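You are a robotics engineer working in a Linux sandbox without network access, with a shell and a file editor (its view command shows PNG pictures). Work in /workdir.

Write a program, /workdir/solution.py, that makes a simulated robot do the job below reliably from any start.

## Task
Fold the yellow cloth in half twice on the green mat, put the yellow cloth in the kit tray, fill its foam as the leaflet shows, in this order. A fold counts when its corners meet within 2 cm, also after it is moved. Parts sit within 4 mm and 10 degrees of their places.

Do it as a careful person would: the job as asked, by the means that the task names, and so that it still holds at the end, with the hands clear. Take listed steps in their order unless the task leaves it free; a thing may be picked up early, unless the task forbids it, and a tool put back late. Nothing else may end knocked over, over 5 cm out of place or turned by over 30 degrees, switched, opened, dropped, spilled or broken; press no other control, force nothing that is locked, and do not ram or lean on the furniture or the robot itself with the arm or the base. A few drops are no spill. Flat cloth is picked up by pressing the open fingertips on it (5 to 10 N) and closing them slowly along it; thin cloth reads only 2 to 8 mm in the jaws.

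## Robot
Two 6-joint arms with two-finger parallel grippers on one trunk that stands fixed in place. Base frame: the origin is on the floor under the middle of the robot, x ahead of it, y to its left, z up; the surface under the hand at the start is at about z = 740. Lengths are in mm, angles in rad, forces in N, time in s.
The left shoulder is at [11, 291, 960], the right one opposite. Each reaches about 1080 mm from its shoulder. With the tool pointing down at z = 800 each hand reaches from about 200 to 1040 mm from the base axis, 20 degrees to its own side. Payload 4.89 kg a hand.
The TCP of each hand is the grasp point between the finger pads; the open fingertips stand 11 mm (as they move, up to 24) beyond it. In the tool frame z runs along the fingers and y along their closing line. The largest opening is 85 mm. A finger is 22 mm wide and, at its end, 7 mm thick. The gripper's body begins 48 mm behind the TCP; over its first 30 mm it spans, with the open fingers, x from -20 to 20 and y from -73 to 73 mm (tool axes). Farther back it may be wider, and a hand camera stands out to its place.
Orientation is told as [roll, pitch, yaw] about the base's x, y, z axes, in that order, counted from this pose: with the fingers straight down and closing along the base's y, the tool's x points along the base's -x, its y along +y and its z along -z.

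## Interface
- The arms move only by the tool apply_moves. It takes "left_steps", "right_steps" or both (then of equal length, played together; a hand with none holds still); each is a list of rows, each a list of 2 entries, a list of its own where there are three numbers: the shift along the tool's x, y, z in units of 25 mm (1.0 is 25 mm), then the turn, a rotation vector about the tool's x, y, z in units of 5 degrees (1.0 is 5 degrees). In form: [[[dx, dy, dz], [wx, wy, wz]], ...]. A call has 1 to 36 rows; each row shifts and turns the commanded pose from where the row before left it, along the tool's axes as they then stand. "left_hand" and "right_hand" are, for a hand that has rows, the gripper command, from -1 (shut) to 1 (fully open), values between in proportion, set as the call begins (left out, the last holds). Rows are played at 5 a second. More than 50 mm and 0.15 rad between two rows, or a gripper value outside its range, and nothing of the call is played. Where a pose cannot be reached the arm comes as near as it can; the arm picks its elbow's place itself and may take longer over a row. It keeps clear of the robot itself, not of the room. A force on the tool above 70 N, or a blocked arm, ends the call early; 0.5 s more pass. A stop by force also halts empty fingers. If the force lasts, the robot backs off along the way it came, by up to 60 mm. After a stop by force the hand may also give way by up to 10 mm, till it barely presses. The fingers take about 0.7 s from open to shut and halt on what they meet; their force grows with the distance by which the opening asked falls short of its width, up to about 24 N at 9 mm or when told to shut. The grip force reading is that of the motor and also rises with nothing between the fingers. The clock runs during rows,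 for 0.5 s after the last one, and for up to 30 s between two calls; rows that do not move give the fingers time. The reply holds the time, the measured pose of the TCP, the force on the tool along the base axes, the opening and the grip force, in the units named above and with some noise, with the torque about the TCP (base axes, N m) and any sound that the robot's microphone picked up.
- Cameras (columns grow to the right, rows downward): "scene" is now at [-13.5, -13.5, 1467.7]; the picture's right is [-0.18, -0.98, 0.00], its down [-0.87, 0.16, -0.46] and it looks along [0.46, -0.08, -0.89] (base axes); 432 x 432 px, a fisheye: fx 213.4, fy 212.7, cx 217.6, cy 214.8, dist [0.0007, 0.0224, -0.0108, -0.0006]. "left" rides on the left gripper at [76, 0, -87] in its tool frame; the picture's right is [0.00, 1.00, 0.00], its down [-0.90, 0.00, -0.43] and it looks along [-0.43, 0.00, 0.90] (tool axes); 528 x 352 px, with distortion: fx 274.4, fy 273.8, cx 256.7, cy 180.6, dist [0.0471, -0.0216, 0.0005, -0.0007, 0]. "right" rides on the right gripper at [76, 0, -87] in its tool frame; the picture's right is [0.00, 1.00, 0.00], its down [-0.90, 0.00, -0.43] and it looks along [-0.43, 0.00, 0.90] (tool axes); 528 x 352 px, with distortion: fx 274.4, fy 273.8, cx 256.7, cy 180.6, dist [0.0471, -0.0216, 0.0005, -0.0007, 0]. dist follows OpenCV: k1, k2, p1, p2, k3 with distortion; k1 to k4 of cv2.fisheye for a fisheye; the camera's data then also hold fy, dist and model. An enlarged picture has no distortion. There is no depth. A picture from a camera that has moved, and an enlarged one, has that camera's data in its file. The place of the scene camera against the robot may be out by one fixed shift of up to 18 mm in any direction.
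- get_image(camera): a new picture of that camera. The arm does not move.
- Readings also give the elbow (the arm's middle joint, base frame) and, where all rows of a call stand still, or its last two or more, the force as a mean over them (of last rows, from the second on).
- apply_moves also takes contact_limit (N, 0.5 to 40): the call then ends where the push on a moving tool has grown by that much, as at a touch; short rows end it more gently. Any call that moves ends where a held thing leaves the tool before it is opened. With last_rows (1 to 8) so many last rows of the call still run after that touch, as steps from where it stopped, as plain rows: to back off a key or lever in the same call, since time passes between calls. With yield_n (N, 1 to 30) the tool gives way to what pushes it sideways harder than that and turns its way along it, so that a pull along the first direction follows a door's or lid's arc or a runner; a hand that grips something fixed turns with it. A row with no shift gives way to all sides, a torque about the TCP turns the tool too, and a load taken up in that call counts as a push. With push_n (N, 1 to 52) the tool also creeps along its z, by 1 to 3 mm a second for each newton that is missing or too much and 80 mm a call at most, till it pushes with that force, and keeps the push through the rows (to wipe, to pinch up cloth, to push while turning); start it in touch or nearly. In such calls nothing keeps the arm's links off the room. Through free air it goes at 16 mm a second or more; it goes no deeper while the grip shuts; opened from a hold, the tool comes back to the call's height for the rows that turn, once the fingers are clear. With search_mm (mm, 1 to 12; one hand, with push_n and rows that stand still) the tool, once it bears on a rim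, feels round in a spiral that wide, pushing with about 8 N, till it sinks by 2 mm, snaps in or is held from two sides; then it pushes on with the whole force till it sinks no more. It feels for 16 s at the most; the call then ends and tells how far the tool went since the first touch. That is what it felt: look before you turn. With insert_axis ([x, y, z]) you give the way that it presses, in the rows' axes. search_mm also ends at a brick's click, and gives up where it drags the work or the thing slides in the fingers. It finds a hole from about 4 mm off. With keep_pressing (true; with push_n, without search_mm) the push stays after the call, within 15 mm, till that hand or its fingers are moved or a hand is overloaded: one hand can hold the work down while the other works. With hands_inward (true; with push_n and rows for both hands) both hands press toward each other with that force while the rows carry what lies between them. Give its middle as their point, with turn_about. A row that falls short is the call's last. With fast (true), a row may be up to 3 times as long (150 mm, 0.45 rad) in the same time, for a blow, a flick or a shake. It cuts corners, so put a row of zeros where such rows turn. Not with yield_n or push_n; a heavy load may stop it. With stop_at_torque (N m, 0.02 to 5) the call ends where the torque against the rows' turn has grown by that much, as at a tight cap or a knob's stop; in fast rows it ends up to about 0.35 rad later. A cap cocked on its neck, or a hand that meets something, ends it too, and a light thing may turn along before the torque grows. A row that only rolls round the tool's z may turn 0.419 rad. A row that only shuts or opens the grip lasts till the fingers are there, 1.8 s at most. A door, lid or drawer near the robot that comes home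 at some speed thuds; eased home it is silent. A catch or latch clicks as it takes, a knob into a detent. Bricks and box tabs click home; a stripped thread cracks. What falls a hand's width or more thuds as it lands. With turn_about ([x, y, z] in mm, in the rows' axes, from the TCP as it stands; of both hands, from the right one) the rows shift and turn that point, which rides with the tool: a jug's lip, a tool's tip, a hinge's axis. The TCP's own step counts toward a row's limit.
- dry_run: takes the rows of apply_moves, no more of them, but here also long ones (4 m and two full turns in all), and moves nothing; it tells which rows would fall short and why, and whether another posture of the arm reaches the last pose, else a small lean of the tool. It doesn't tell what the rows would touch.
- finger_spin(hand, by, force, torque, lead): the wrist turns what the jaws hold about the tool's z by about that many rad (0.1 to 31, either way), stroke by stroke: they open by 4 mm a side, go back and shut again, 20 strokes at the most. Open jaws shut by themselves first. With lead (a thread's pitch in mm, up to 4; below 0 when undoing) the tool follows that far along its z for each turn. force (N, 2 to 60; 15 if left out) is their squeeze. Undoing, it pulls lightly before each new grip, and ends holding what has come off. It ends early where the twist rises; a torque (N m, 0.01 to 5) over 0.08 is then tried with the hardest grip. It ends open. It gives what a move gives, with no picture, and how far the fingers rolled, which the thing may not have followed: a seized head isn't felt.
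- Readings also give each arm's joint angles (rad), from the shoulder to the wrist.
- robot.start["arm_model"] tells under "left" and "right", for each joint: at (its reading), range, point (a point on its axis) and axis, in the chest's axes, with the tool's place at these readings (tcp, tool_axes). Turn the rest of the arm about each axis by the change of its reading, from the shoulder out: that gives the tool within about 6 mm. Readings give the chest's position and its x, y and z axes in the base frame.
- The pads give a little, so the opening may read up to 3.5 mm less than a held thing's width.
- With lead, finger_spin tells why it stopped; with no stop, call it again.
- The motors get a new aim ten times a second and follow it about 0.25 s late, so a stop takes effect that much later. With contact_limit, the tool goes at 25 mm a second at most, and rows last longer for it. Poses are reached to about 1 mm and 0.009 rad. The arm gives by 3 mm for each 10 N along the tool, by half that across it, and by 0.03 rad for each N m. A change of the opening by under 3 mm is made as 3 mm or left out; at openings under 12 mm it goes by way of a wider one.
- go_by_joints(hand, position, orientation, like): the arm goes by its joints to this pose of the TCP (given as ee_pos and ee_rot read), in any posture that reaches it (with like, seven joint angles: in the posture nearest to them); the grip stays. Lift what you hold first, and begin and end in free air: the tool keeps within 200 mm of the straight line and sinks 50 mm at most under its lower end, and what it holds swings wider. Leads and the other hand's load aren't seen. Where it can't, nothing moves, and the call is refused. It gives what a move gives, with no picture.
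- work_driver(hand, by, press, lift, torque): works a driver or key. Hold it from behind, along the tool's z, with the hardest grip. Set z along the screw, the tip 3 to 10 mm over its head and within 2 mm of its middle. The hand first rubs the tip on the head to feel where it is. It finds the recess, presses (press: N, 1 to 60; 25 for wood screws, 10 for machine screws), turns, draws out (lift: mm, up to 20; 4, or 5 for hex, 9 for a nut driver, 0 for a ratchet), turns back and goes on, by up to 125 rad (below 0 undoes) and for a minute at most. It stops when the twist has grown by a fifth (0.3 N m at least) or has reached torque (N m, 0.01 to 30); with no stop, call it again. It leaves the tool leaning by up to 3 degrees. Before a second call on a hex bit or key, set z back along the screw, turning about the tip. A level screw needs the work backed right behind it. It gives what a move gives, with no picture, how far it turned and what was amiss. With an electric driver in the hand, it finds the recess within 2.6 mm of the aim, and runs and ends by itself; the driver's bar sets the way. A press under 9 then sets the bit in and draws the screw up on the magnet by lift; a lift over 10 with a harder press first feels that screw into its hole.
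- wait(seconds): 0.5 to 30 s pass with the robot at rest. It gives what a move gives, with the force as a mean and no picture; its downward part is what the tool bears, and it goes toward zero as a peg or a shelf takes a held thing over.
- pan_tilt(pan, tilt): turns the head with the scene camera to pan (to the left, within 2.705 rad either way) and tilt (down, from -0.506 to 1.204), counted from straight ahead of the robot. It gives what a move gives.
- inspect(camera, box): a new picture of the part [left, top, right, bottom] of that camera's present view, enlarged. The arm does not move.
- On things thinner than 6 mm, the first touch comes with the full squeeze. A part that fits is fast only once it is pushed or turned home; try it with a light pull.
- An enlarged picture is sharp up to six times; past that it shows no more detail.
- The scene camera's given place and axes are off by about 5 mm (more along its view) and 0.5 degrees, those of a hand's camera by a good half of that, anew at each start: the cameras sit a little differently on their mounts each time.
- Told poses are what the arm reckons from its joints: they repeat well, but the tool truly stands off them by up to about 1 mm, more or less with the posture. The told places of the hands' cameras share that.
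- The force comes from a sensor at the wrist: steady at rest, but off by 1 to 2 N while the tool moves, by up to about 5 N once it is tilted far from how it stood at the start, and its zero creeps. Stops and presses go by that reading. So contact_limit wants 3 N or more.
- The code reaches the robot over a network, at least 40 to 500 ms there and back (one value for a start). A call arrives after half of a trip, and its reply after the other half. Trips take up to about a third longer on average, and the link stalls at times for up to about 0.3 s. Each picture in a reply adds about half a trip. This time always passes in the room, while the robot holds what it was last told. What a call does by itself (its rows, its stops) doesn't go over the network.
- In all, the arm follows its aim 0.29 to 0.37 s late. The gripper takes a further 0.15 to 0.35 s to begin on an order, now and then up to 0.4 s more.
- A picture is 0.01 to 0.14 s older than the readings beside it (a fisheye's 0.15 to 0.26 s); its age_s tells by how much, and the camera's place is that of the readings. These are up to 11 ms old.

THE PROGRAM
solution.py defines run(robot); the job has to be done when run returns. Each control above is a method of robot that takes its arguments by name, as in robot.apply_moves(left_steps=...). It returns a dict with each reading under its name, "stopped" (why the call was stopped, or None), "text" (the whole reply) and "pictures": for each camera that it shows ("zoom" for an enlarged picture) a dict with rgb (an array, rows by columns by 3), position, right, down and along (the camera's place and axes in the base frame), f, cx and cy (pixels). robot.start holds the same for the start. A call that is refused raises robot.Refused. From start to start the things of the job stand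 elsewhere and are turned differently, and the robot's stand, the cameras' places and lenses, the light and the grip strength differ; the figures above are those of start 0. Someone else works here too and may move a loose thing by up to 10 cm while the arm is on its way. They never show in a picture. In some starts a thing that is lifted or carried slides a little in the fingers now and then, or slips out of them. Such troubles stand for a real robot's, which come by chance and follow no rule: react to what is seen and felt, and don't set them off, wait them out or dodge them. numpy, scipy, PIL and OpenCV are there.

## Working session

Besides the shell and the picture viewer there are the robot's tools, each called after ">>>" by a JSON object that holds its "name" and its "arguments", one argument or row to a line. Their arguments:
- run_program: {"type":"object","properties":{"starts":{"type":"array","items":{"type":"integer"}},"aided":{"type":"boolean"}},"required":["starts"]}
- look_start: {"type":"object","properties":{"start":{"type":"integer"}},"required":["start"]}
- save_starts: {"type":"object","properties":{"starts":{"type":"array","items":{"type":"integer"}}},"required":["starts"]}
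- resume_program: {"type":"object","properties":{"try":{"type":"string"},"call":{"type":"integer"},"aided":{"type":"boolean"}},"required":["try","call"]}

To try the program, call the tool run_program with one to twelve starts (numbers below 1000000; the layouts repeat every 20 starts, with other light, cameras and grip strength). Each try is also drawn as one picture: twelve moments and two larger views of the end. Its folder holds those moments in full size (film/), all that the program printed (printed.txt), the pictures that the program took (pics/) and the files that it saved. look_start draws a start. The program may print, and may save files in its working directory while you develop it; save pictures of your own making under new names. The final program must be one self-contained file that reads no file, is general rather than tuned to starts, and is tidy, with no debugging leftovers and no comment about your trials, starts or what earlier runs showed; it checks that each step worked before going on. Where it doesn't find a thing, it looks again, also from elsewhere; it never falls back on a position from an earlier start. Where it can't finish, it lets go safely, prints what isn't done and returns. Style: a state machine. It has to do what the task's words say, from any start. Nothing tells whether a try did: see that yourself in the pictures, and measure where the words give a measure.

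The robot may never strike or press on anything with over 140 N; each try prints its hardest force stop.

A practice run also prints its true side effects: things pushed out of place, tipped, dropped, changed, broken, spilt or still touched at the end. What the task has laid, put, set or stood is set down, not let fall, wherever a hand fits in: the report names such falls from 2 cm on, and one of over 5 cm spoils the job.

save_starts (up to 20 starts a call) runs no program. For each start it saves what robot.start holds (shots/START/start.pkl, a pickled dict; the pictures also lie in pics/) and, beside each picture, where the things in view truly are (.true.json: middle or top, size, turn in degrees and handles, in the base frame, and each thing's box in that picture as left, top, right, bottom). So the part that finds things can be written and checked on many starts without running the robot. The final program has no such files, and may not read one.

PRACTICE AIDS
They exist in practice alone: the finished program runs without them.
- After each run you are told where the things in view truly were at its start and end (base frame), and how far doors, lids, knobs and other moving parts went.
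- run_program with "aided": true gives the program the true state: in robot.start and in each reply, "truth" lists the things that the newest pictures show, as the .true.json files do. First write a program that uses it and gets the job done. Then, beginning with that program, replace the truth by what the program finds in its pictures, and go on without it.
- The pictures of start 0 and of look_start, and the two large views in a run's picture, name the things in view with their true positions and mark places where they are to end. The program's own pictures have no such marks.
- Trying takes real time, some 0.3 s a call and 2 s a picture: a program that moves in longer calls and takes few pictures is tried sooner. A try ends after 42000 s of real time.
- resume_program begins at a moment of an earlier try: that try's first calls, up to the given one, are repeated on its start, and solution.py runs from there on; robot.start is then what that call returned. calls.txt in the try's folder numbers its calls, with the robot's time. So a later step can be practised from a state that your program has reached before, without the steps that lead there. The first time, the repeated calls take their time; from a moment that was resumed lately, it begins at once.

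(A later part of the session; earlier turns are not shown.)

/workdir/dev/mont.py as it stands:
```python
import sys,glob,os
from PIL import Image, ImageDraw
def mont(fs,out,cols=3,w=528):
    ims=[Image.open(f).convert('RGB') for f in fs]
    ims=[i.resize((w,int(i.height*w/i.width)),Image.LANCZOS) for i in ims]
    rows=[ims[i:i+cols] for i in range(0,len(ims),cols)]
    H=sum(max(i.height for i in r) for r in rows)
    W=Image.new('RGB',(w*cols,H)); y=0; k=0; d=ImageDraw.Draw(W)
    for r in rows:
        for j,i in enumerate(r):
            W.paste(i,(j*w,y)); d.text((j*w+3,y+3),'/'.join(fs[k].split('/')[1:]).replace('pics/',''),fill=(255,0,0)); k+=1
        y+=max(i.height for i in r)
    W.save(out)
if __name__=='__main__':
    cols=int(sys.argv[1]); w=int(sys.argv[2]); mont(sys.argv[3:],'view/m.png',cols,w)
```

>>> {"name": "resume_program", "arguments": {
  "try": "044_start7",
  "call": 82,
  "aided": true
}}

```text
start 7: the program ran to its end; ended at 282 s after 46 calls; force stops 0; side effects: none; picture: runs/048_start7/film.png
truly, at the start (base frame, mm): yellow cloth middle [765.0, 146.0, 757.0], its own corners [[730.0, 194.0, 753.0], [685.0, 139.0, 745.0], [878.0, 97.0, 745.0], [870.0, 256.0, 746.0]], 40% lying open; green mat top [775.0, 130.0, 744.0], turned 90.0 degrees; kit tray top [680.0, -240.0, 744.0], turned -90.0 degrees; blue spray bottle middle [670.0, -499.0, 789.0], turned -94.0 degrees; red primer bottle middle [824.0, -427.0, 774.0], turned 78.0 degrees; green wax tube middle [504.0, -442.0, 780.0], turned 160.0 degrees; pocket squeegee middle [609.0, -395.0, 789.0], turned -90.0 degrees; felt block middle [756.0, -433.0, 770.0], turned 24.0 degrees; kit tray middle [730.0, -240.0, 755.0], turned -90.0 degrees
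truly, at the end (base frame, mm): yellow cloth middle [707.0, 27.0, 750.0], its own corners [[783.0, -38.0, 751.0], [781.0, -43.0, 745.0], [773.0, -35.0, 746.0], [781.0, -33.0, 753.0]], 26% lying open; green mat top [775.0, 130.0, 744.0], turned 90.0 degrees; kit tray top [680.0, -240.0, 744.0], turned -90.0 degrees; blue spray bottle middle [670.0, -499.0, 789.0], turned -94.0 degrees; red primer bottle middle [824.0, -427.0, 774.0], turned 78.0 degrees; green wax tube middle [504.0, -442.0, 780.0], turned 160.0 degrees; pocket squeegee middle [609.0, -395.0, 789.0], turned -90.0 degrees; felt block middle [756.0, -433.0, 770.0], turned 24.0 degrees; kit tray middle [730.0, -240.0, 755.0], turned -90.0 degrees
```

```bash
cd /workdir && cat runs/04[78]*/res.txt; python3 dev/mont.py 5 330 $(ls runs/04[78]*/o*.png | grep -v 005_look)
```

```text
5 look 44396 [301. 153.] 0.0 [[903,-39,746],[606,-39,748],[604,-39,750],[901,-39,747]] top 753 sp 299
5 [752. -45.] [752. 104.]
11   pinch 40 {'right': 2.1}
16 [[903,-39,748],[606,-39,750],[613,-50,745],[892,-47,745]] top 763 sp 297
25   pinch 39 {'left': 0.0, 'right': 2.3}
30   pinch 42 {'left': 2.9}
32 [[885,-46,746],[620,-43,747],[619,-42,749],[878,-48,747]] top 780 sp 266
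36 up [[782,-37,788],[735,-30,786],[730,-34,789],[785,-20,793]] top 937 sp 57
46 look 22352 [154. 152.] 0.5509039759635925 [[783,-46,751],[768,-27,745],[766,-37,745],[779,-31,749]] top 771 sp 25
5 look 44383 [301. 153.] 0.0 [[903,-39,746],[606,-39,748],[604,-39,750],[901,-39,747]] top 753 sp 299
5 [752. -45.] [752. 104.]
11   pinch 40 {'right': 2.1}
16 [[903,-39,748],[606,-39,750],[613,-49,745],[893,-47,745]] top 763 sp 297
25   pinch 39 {'left': 0.0, 'right': 2.9}
30   pinch 42 {'left': 3.6}
32 [[884,-47,747],[624,-48,748],[623,-51,750],[875,-50,746]] top 780 sp 261
36 up [[777,-30,788],[740,-34,784],[725,-29,789],[767,-20,792]] top 938 sp 52
46 look 22008 [155. 152.] 2.1 [[783,-38,751],[781,-43,745],[773,-35,746],[781,-33,753]] top 767 sp 13
```

View /workdir/view/m.png

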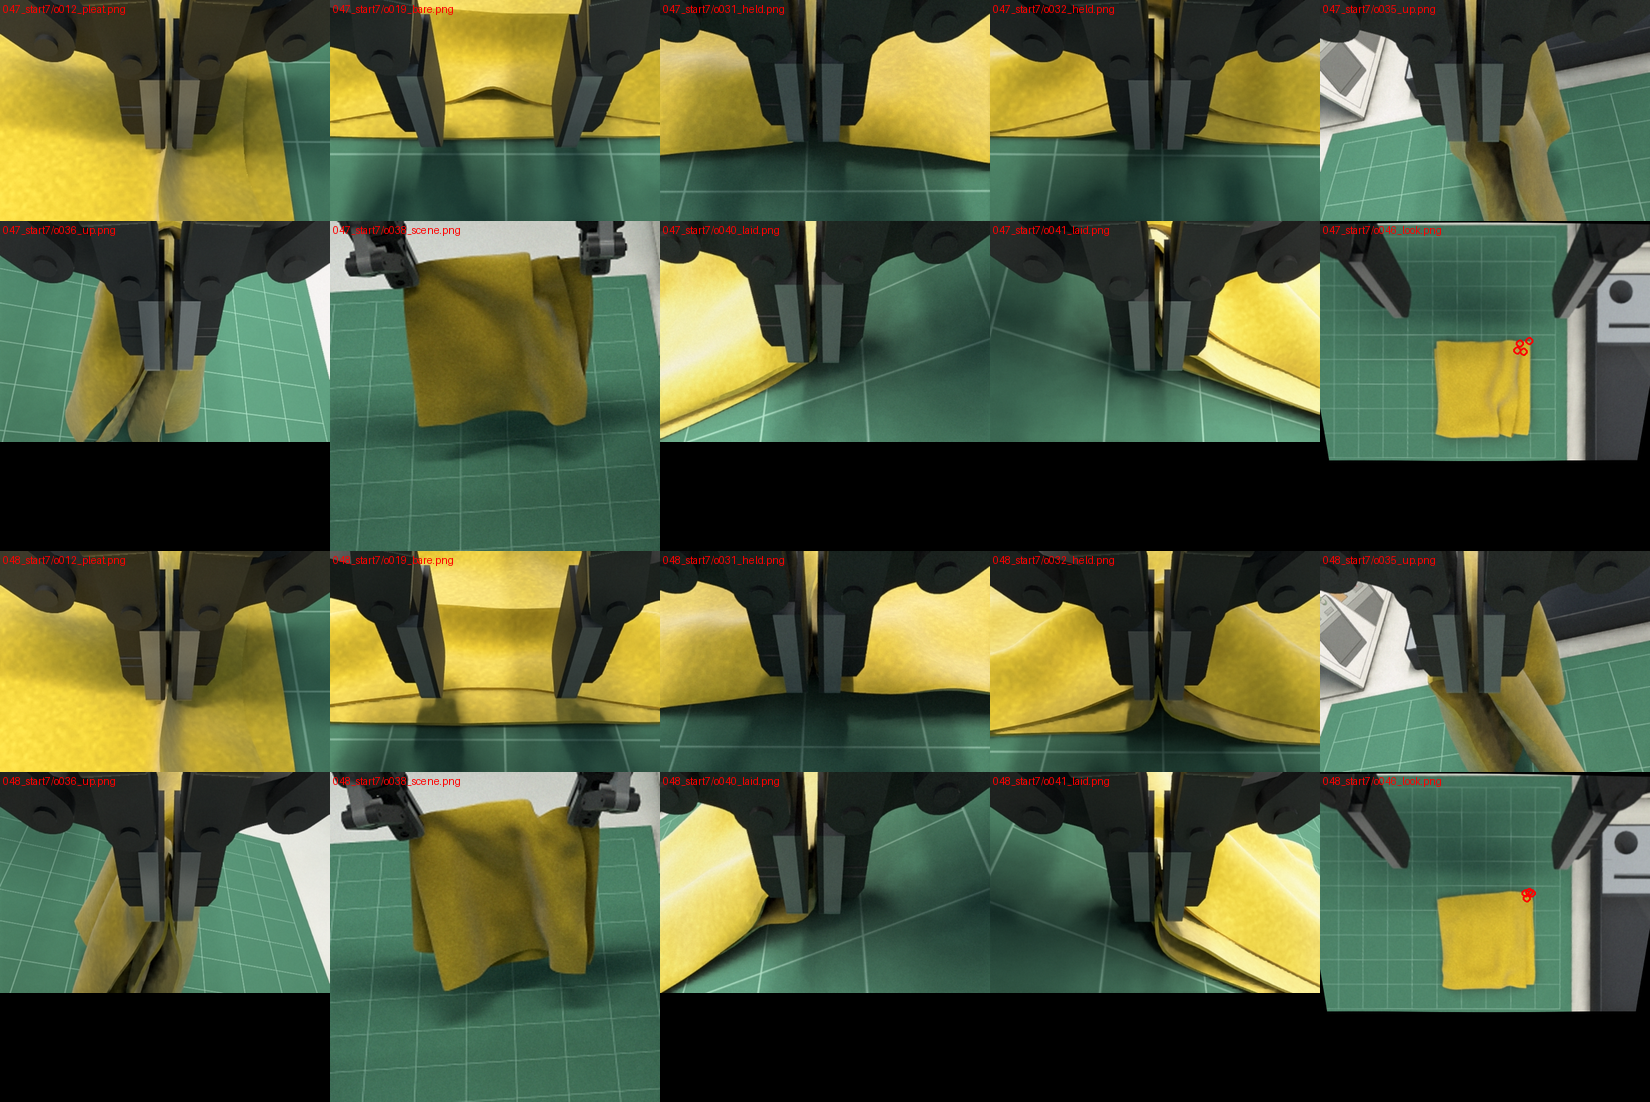

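```bash
cd /workdir && wc -l src/*.py dev/*.py
```

```text
  119 src/10_geometry.py
  164 src/20_motion.py
  170 src/30_eyes.py
  262 src/40_cloth.py
   66 dev/c1.py
    9 dev/cal.py
   17 dev/e1.py
   10 dev/e2.py
   28 dev/e3.py
    2 dev/e4.py
   20 dev/e5.py
   14 dev/env.py
   55 dev/f1.py
   30 dev/f2.py
   15 dev/f3.py
   35 dev/f4.py
   45 dev/f5.py
   16 dev/f6.py
   27 dev/g1.py
   22 dev/g2.py
   28 dev/g3.py
   17 dev/g4.py
   10 dev/h1.py
    7 dev/h2.py
   10 dev/h3.py
   19 dev/h4.py
    9 dev/j1.py
   61 dev/lib0.py
   15 dev/mont.py
   52 dev/old_body.py
  214 dev/old_core.py
   18 dev/t1.py
   13 dev/v1.py
   33 dev/vis0.py
   58 dev/wrap.py
   15 dev/x.py
 1705 total
```

```bash
cd /workdir && cat src/10_geometry.py src/20_motion.py
```

```text
"""Fold the yellow cloth twice, lay it in the kit tray and fill the tray's foam.

Lengths are in mm and angles in degrees. A pose is (tip, axes): the point between
the shut fingertips and the tool's axes, both in the base frame.
"""
from collections import Counter, namedtuple
from contextlib import suppress
from itertools import product

import cv2
import numpy as np
from scipy.optimize import least_squares
from scipy.spatial.transform import Rotation

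HANDS = ("left", "right")
SIDE = {"left": 1.0, "right": -1.0}
UP = np.array([0.0, 0.0, 1.0])
TOOL_DOWN = np.diag([-1.0, 1.0, -1.0])
FULL_OPEN = 85.0
TIP = 24.0              # shut fingertips beyond the TCP
ROW_TIME = 0.2
MAX_ROWS = 36

TABLE = 740.0
MAT = TABLE + 4
FOAM = TABLE + 30
CLOTH = 300.0           # side of the open cloth
CLEAR = TABLE + 170     # fingertips pass over everything on the table from here up


class StepFailed(Exception):
    """A step did not work out."""


class HoldLost(StepFailed):
    """What the fingers held has left them."""


# ---------------------------------------------------------------- geometry

def vec(*values):
    return np.array(values, float)


def at(point, z):
    return vec(point[0], point[1], z)


def norm(v):
    return float(np.linalg.norm(v))


def unit(v):
    return np.asarray(v, float) / max(norm(v), 1e-9)


def heading(degrees):
    return vec(np.cos(np.radians(degrees)), np.sin(np.radians(degrees)))


def bearing(v):
    return float(np.degrees(np.arctan2(v[1], v[0])))


def left_of(v):
    return vec(-v[1], v[0])


def wrap(angle, period=360.0):
    return (angle + period / 2) % period - period / 2


def tool(yaw=0.0, pitch=0.0):
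    """Tool axes; with no yaw the hand camera is on the robot's side of the fingers."""
    return Rotation.from_euler("yz", [pitch, yaw], degrees=True).as_matrix() @ TOOL_DOWN


def leaned(axes, toward, degrees):
    """Tool axes with the wrist leaned over in a level direction."""
    return Rotation.from_rotvec(at(left_of(unit(toward)), 0) * np.radians(degrees)).as_matrix() @ axes


class Frame:
    """A place on the table with a direction ahead."""

    def __init__(self, origin, yaw):
        self.origin, self.yaw = np.asarray(origin, float), yaw
        self.ahead, self.left = heading(yaw), heading(yaw + 90)

    def point(self, ahead, left):
        return self.origin + ahead * self.ahead + left * self.left

    def moved(self, ahead, left=0.0, turn=0.0):
        return Frame(self.point(ahead, left), self.yaw + turn)

    def local(self, points):
        return (points - self.origin) @ np.stack([self.ahead, self.left], 1)


def area(outline):
    return cv2.contourArea(outline.astype(np.float32))


def centroid(outline):
    moments = cv2.moments(outline.astype(np.float32))
    return vec(moments["m10"], moments["m01"]) / moments["m00"]


def extreme(outline, direction):
    return outline[np.argmax(outline @ direction)]


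def box(outline, yaw=0.0):
    """The smallest rectangle round an outline: its frame, turned nearest to yaw, and its size."""
    centre, _, angle = cv2.minAreaRect(outline.astype(np.float32))
    frame = Frame(centre, yaw + wrap(angle - yaw, 90))
    return frame, np.ptp(frame.local(outline), axis=0)


# ------------------------------------------------------------------ motion

class Body:
    """Where the arms' links are for a pose of the tool."""

    def __init__(self, start):
        model = start["arm_model"]
        self.base = {hand: vec(*model[hand]["point"][0]) + start["chest position"] for hand in HANDS}
        point, axis, tcp = (np.array(model["left"][key]) for key in ("point", "axis", "tcp"))
        self.upper_arm = norm(np.cross(point[3] - point[1], axis[1]))
        self.forearm = norm(point[4] - point[3])
        self.offset = abs((tcp - point[0]) @ axis[1])
        self.wrist = abs((point[6] - point[5]) @ axis[5])
        self.hand = abs((tcp - point[5]) @ axis[6]) + TIP

    def swing(self, hand, tip, axes):
        """The direction in which the arm points."""
        out = (tip - self.hand * axes[:, 2] - self.base[hand])[:2]
        return bearing(out) + SIDE[hand] * np.degrees(np.arcsin(min(1.0, self.offset / norm(out))))

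    def joints(self, hand, tip, axes):
        """The three wrist joints from the hand inward, and the elbow."""
        across = at(heading(self.swing(hand, tip, axes) + 90), 0)
        top = tip - self.hand * axes[:, 2]
        middle = top - self.wrist * unit(np.cross(axes[:, 2], across))
        inner = middle + SIDE[hand] * self.offset * across
        span = inner - self.base[hand]
        along = (self.upper_arm ** 2 - self.forearm ** 2 + span @ span) / (2 * norm(span))
        rise = np.sqrt(max(self.upper_arm ** 2 - along ** 2, 0.0))
        return top, middle, inner, self.base[hand] + along * unit(span) + rise * np.cross(unit(span), across)

    def numbers(self, hand, tip, axes):
        """A pose as x, y, z, the yaw within the wrist's range, and the lean toward x and y."""
        lean = unit(-axes[:2, 2]) * np.degrees(np.arccos(min(1.0, -axes[2, 2])))
        yaw = bearing(-leaned(axes, lean, -norm(lean))[:2, 0])
        swing = self.swing(hand, tip, axes)
        return vec(*tip, swing + wrap(yaw - swing), *lean)

    @staticmethod
    def pose(numbers):
        return numbers[:3], leaned(tool(numbers[3]), numbers[4:], norm(numbers[4:]))

    def reaches(self, hand, tip, axes, margin=10.0):
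        span = norm(self.joints(hand, tip, axes)[2] - self.base[hand])
        twist = self.numbers(hand, tip, axes)[3] - self.swing(hand, tip, axes)
        return span < self.upper_arm + self.forearm - 3 - margin and abs(twist) < 175 - margin

    def balls(self, hand, tip, axes):
        """Rows of x, y, z, radius that cover the arm from the elbow to the fingers."""
        top, middle, inner, elbow = self.joints(hand, tip, axes)
        links = [(tip - 190 * axes[:, 2], top - 20 * axes[:, 2]), (top, middle + 20 * unit(middle - top)),
                 (middle + 20 * unit(middle - inner), inner + 20 * unit(inner - middle)), (inner, elbow)]
        balls = [[*p, 56.0] for a, b in links for p in np.linspace(a, b, int(norm(b - a) / 25) + 2)]
        for x, y, z, radius in ((0, 0, 134, 42), (70, 0, 119, 35), (0, -48, 89, 25), (0, 48, 89, 25), (0, 0, 45, 25)):
            balls.append([*(tip + axes @ vec(x, y, -z)), radius])
        return np.array(balls)

    def gap(self, poses):
        """The least room between the two arms."""
        a, b = (self.balls(hand, *poses[hand]) for hand in HANDS)
        return (np.linalg.norm(a[:, None, :3] - b[None, :, :3], axis=2) - a[:, None, 3] - b[None, :, 3]).min()


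class Arms:
    """Moves given in the base frame, played as the robot's rows. A path is a list of {hand: pose}."""

    LEAST_GAP = 8.0
    PARK = {hand: (vec(520, 340 * SIDE[hand] + 50, CLEAR + 60), tool(-40 * SIDE[hand])) for hand in HANDS}

    def __init__(self, robot):
        self.robot = robot
        self.reading = robot.start
        self.body = Body(robot.start)

    def axes(self, hand):
        return Rotation.from_euler("xyz", self.reading[hand + "_ee_rot"]).as_matrix() @ TOOL_DOWN

    def tip(self, hand):
        return self.reading[hand + "_ee_pos"] + TIP * self.axes(hand)[:, 2]

    def poses(self):
        return {hand: (self.tip(hand), self.axes(hand)) for hand in HANDS}

    def width(self, hand):
        return self.reading[hand + "_width"]

    def force(self, hand):
        return vec(*self.reading[hand + "_contact_force"])

    def trace(self, path, speed=220.0, turn_rate=40.0):
        """Both hands' poses row by row, from where they are along a path, eased in and out."""
        stops = [self.poses()]
        for poses in path:
            stops.append({**stops[-1], **poses})
        numbers = np.array([[self.body.numbers(hand, *stop[hand]) for hand in HANDS] for stop in stops])
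        legs = np.diff(numbers, axis=0)
        times = np.maximum(np.linalg.norm(legs[..., :3], axis=2) / speed,
                           np.linalg.norm(legs[..., 3:], axis=2) / turn_rate).max(1) + 1e-4
        count = 1
        while True:
            pace = np.minimum(1.0, 0.4 * np.minimum(np.arange(count) + 1, count - np.arange(count)))
            if pace.sum() * ROW_TIME >= times.sum():
                break
            count += 1
        marks = np.interp(np.cumsum(pace) / pace.sum() * times.sum(), [0, *np.cumsum(times)], range(len(stops)))
        trace = [stops[0]]
        for mark in marks:
            leg = min(int(mark), len(legs) - 1)
            trace.append(dict(zip(HANDS, map(self.body.pose, numbers[leg] + (mark - leg) * legs[leg]))))
        return trace

    def is_free(self, trace):
        gaps = [self.body.gap(poses) for poses in trace]
        return min(gaps) > min(self.LEAST_GAP, gaps[0] - 3)

    def play(self, rows, opening=None, **options):
        """Play rows. A stop is told if the call asked for one, and fails the step otherwise."""
        grips = {} if opening is None else {hand + "_hand": 2 * opening / FULL_OPEN - 1 for hand in rows}
        for first in range(0, max(map(len, rows.values())), MAX_ROWS):
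            steps = {hand + "_steps": rows[hand][first:first + MAX_ROWS] for hand in rows}
            self.reading = self.robot.apply_moves(**steps, **grips, **options)
            if "out of reach" in self.reading["text"]:
                raise StepFailed("a pose is out of reach")
            if self.reading["stopped"]:
                if "left the tool" in self.reading["stopped"]:
                    raise HoldLost(self.reading["stopped"])
                if not options:
                    raise StepFailed(self.reading["stopped"])
                break
        return self.reading["stopped"]

    def follow(self, path, speed=220.0, opening=None, **options):
        trace = self.trace(path, speed)
        if not self.is_free(trace):
            raise StepFailed("the arms are in each other's way")
        rows = {hand: [] for poses in path for hand in poses}
        for hand, (before, after) in product(rows, zip(trace, trace[1:])):
            (tip, axes), (new_tip, new_axes) = before[hand], after[hand]
            shift = axes.T @ (new_tip - tip - TIP * (new_axes - axes)[:, 2])
            turn = Rotation.from_matrix(axes.T @ new_axes).as_rotvec(degrees=True)
            rows[hand].append([(shift / 25).tolist(), (turn / 5).tolist()])
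        return self.play(rows, opening, **options)

    def shift(self, hands, offset, **options):
        return self.follow([{hand: (self.tip(hand) + offset, self.axes(hand)) for hand in hands}], **options)

    def rest(self, hands, rows, opening=None, **options):
        return self.play({hand: [[[0, 0, 0], [0, 0, 0]]] * rows for hand in hands}, opening, **options)

    def travel(self, goals, opening=None, height=CLEAR):
        """Up, across and down to the goals, by a wider way where the arms would meet."""
        def raised(poses, aside=0.0):
            return {hand: (at(poses[hand][0] + vec(-aside, SIDE[hand] * aside, 0), max(poses[hand][0][2], height)),
                           poses[hand][1]) for hand in goals}

        now = self.poses()
        for way in ([], [raised(now, 60), raised(goals, 60)], [self.PARK]):
            path = [raised(now), *way, raised(goals), goals]
            trace = self.trace(path)
            if self.is_free(trace) and all(self.body.reaches(hand, *poses[hand], 0) for poses in trace for hand in goals):
                break
        self.follow(path, opening=opening)
```

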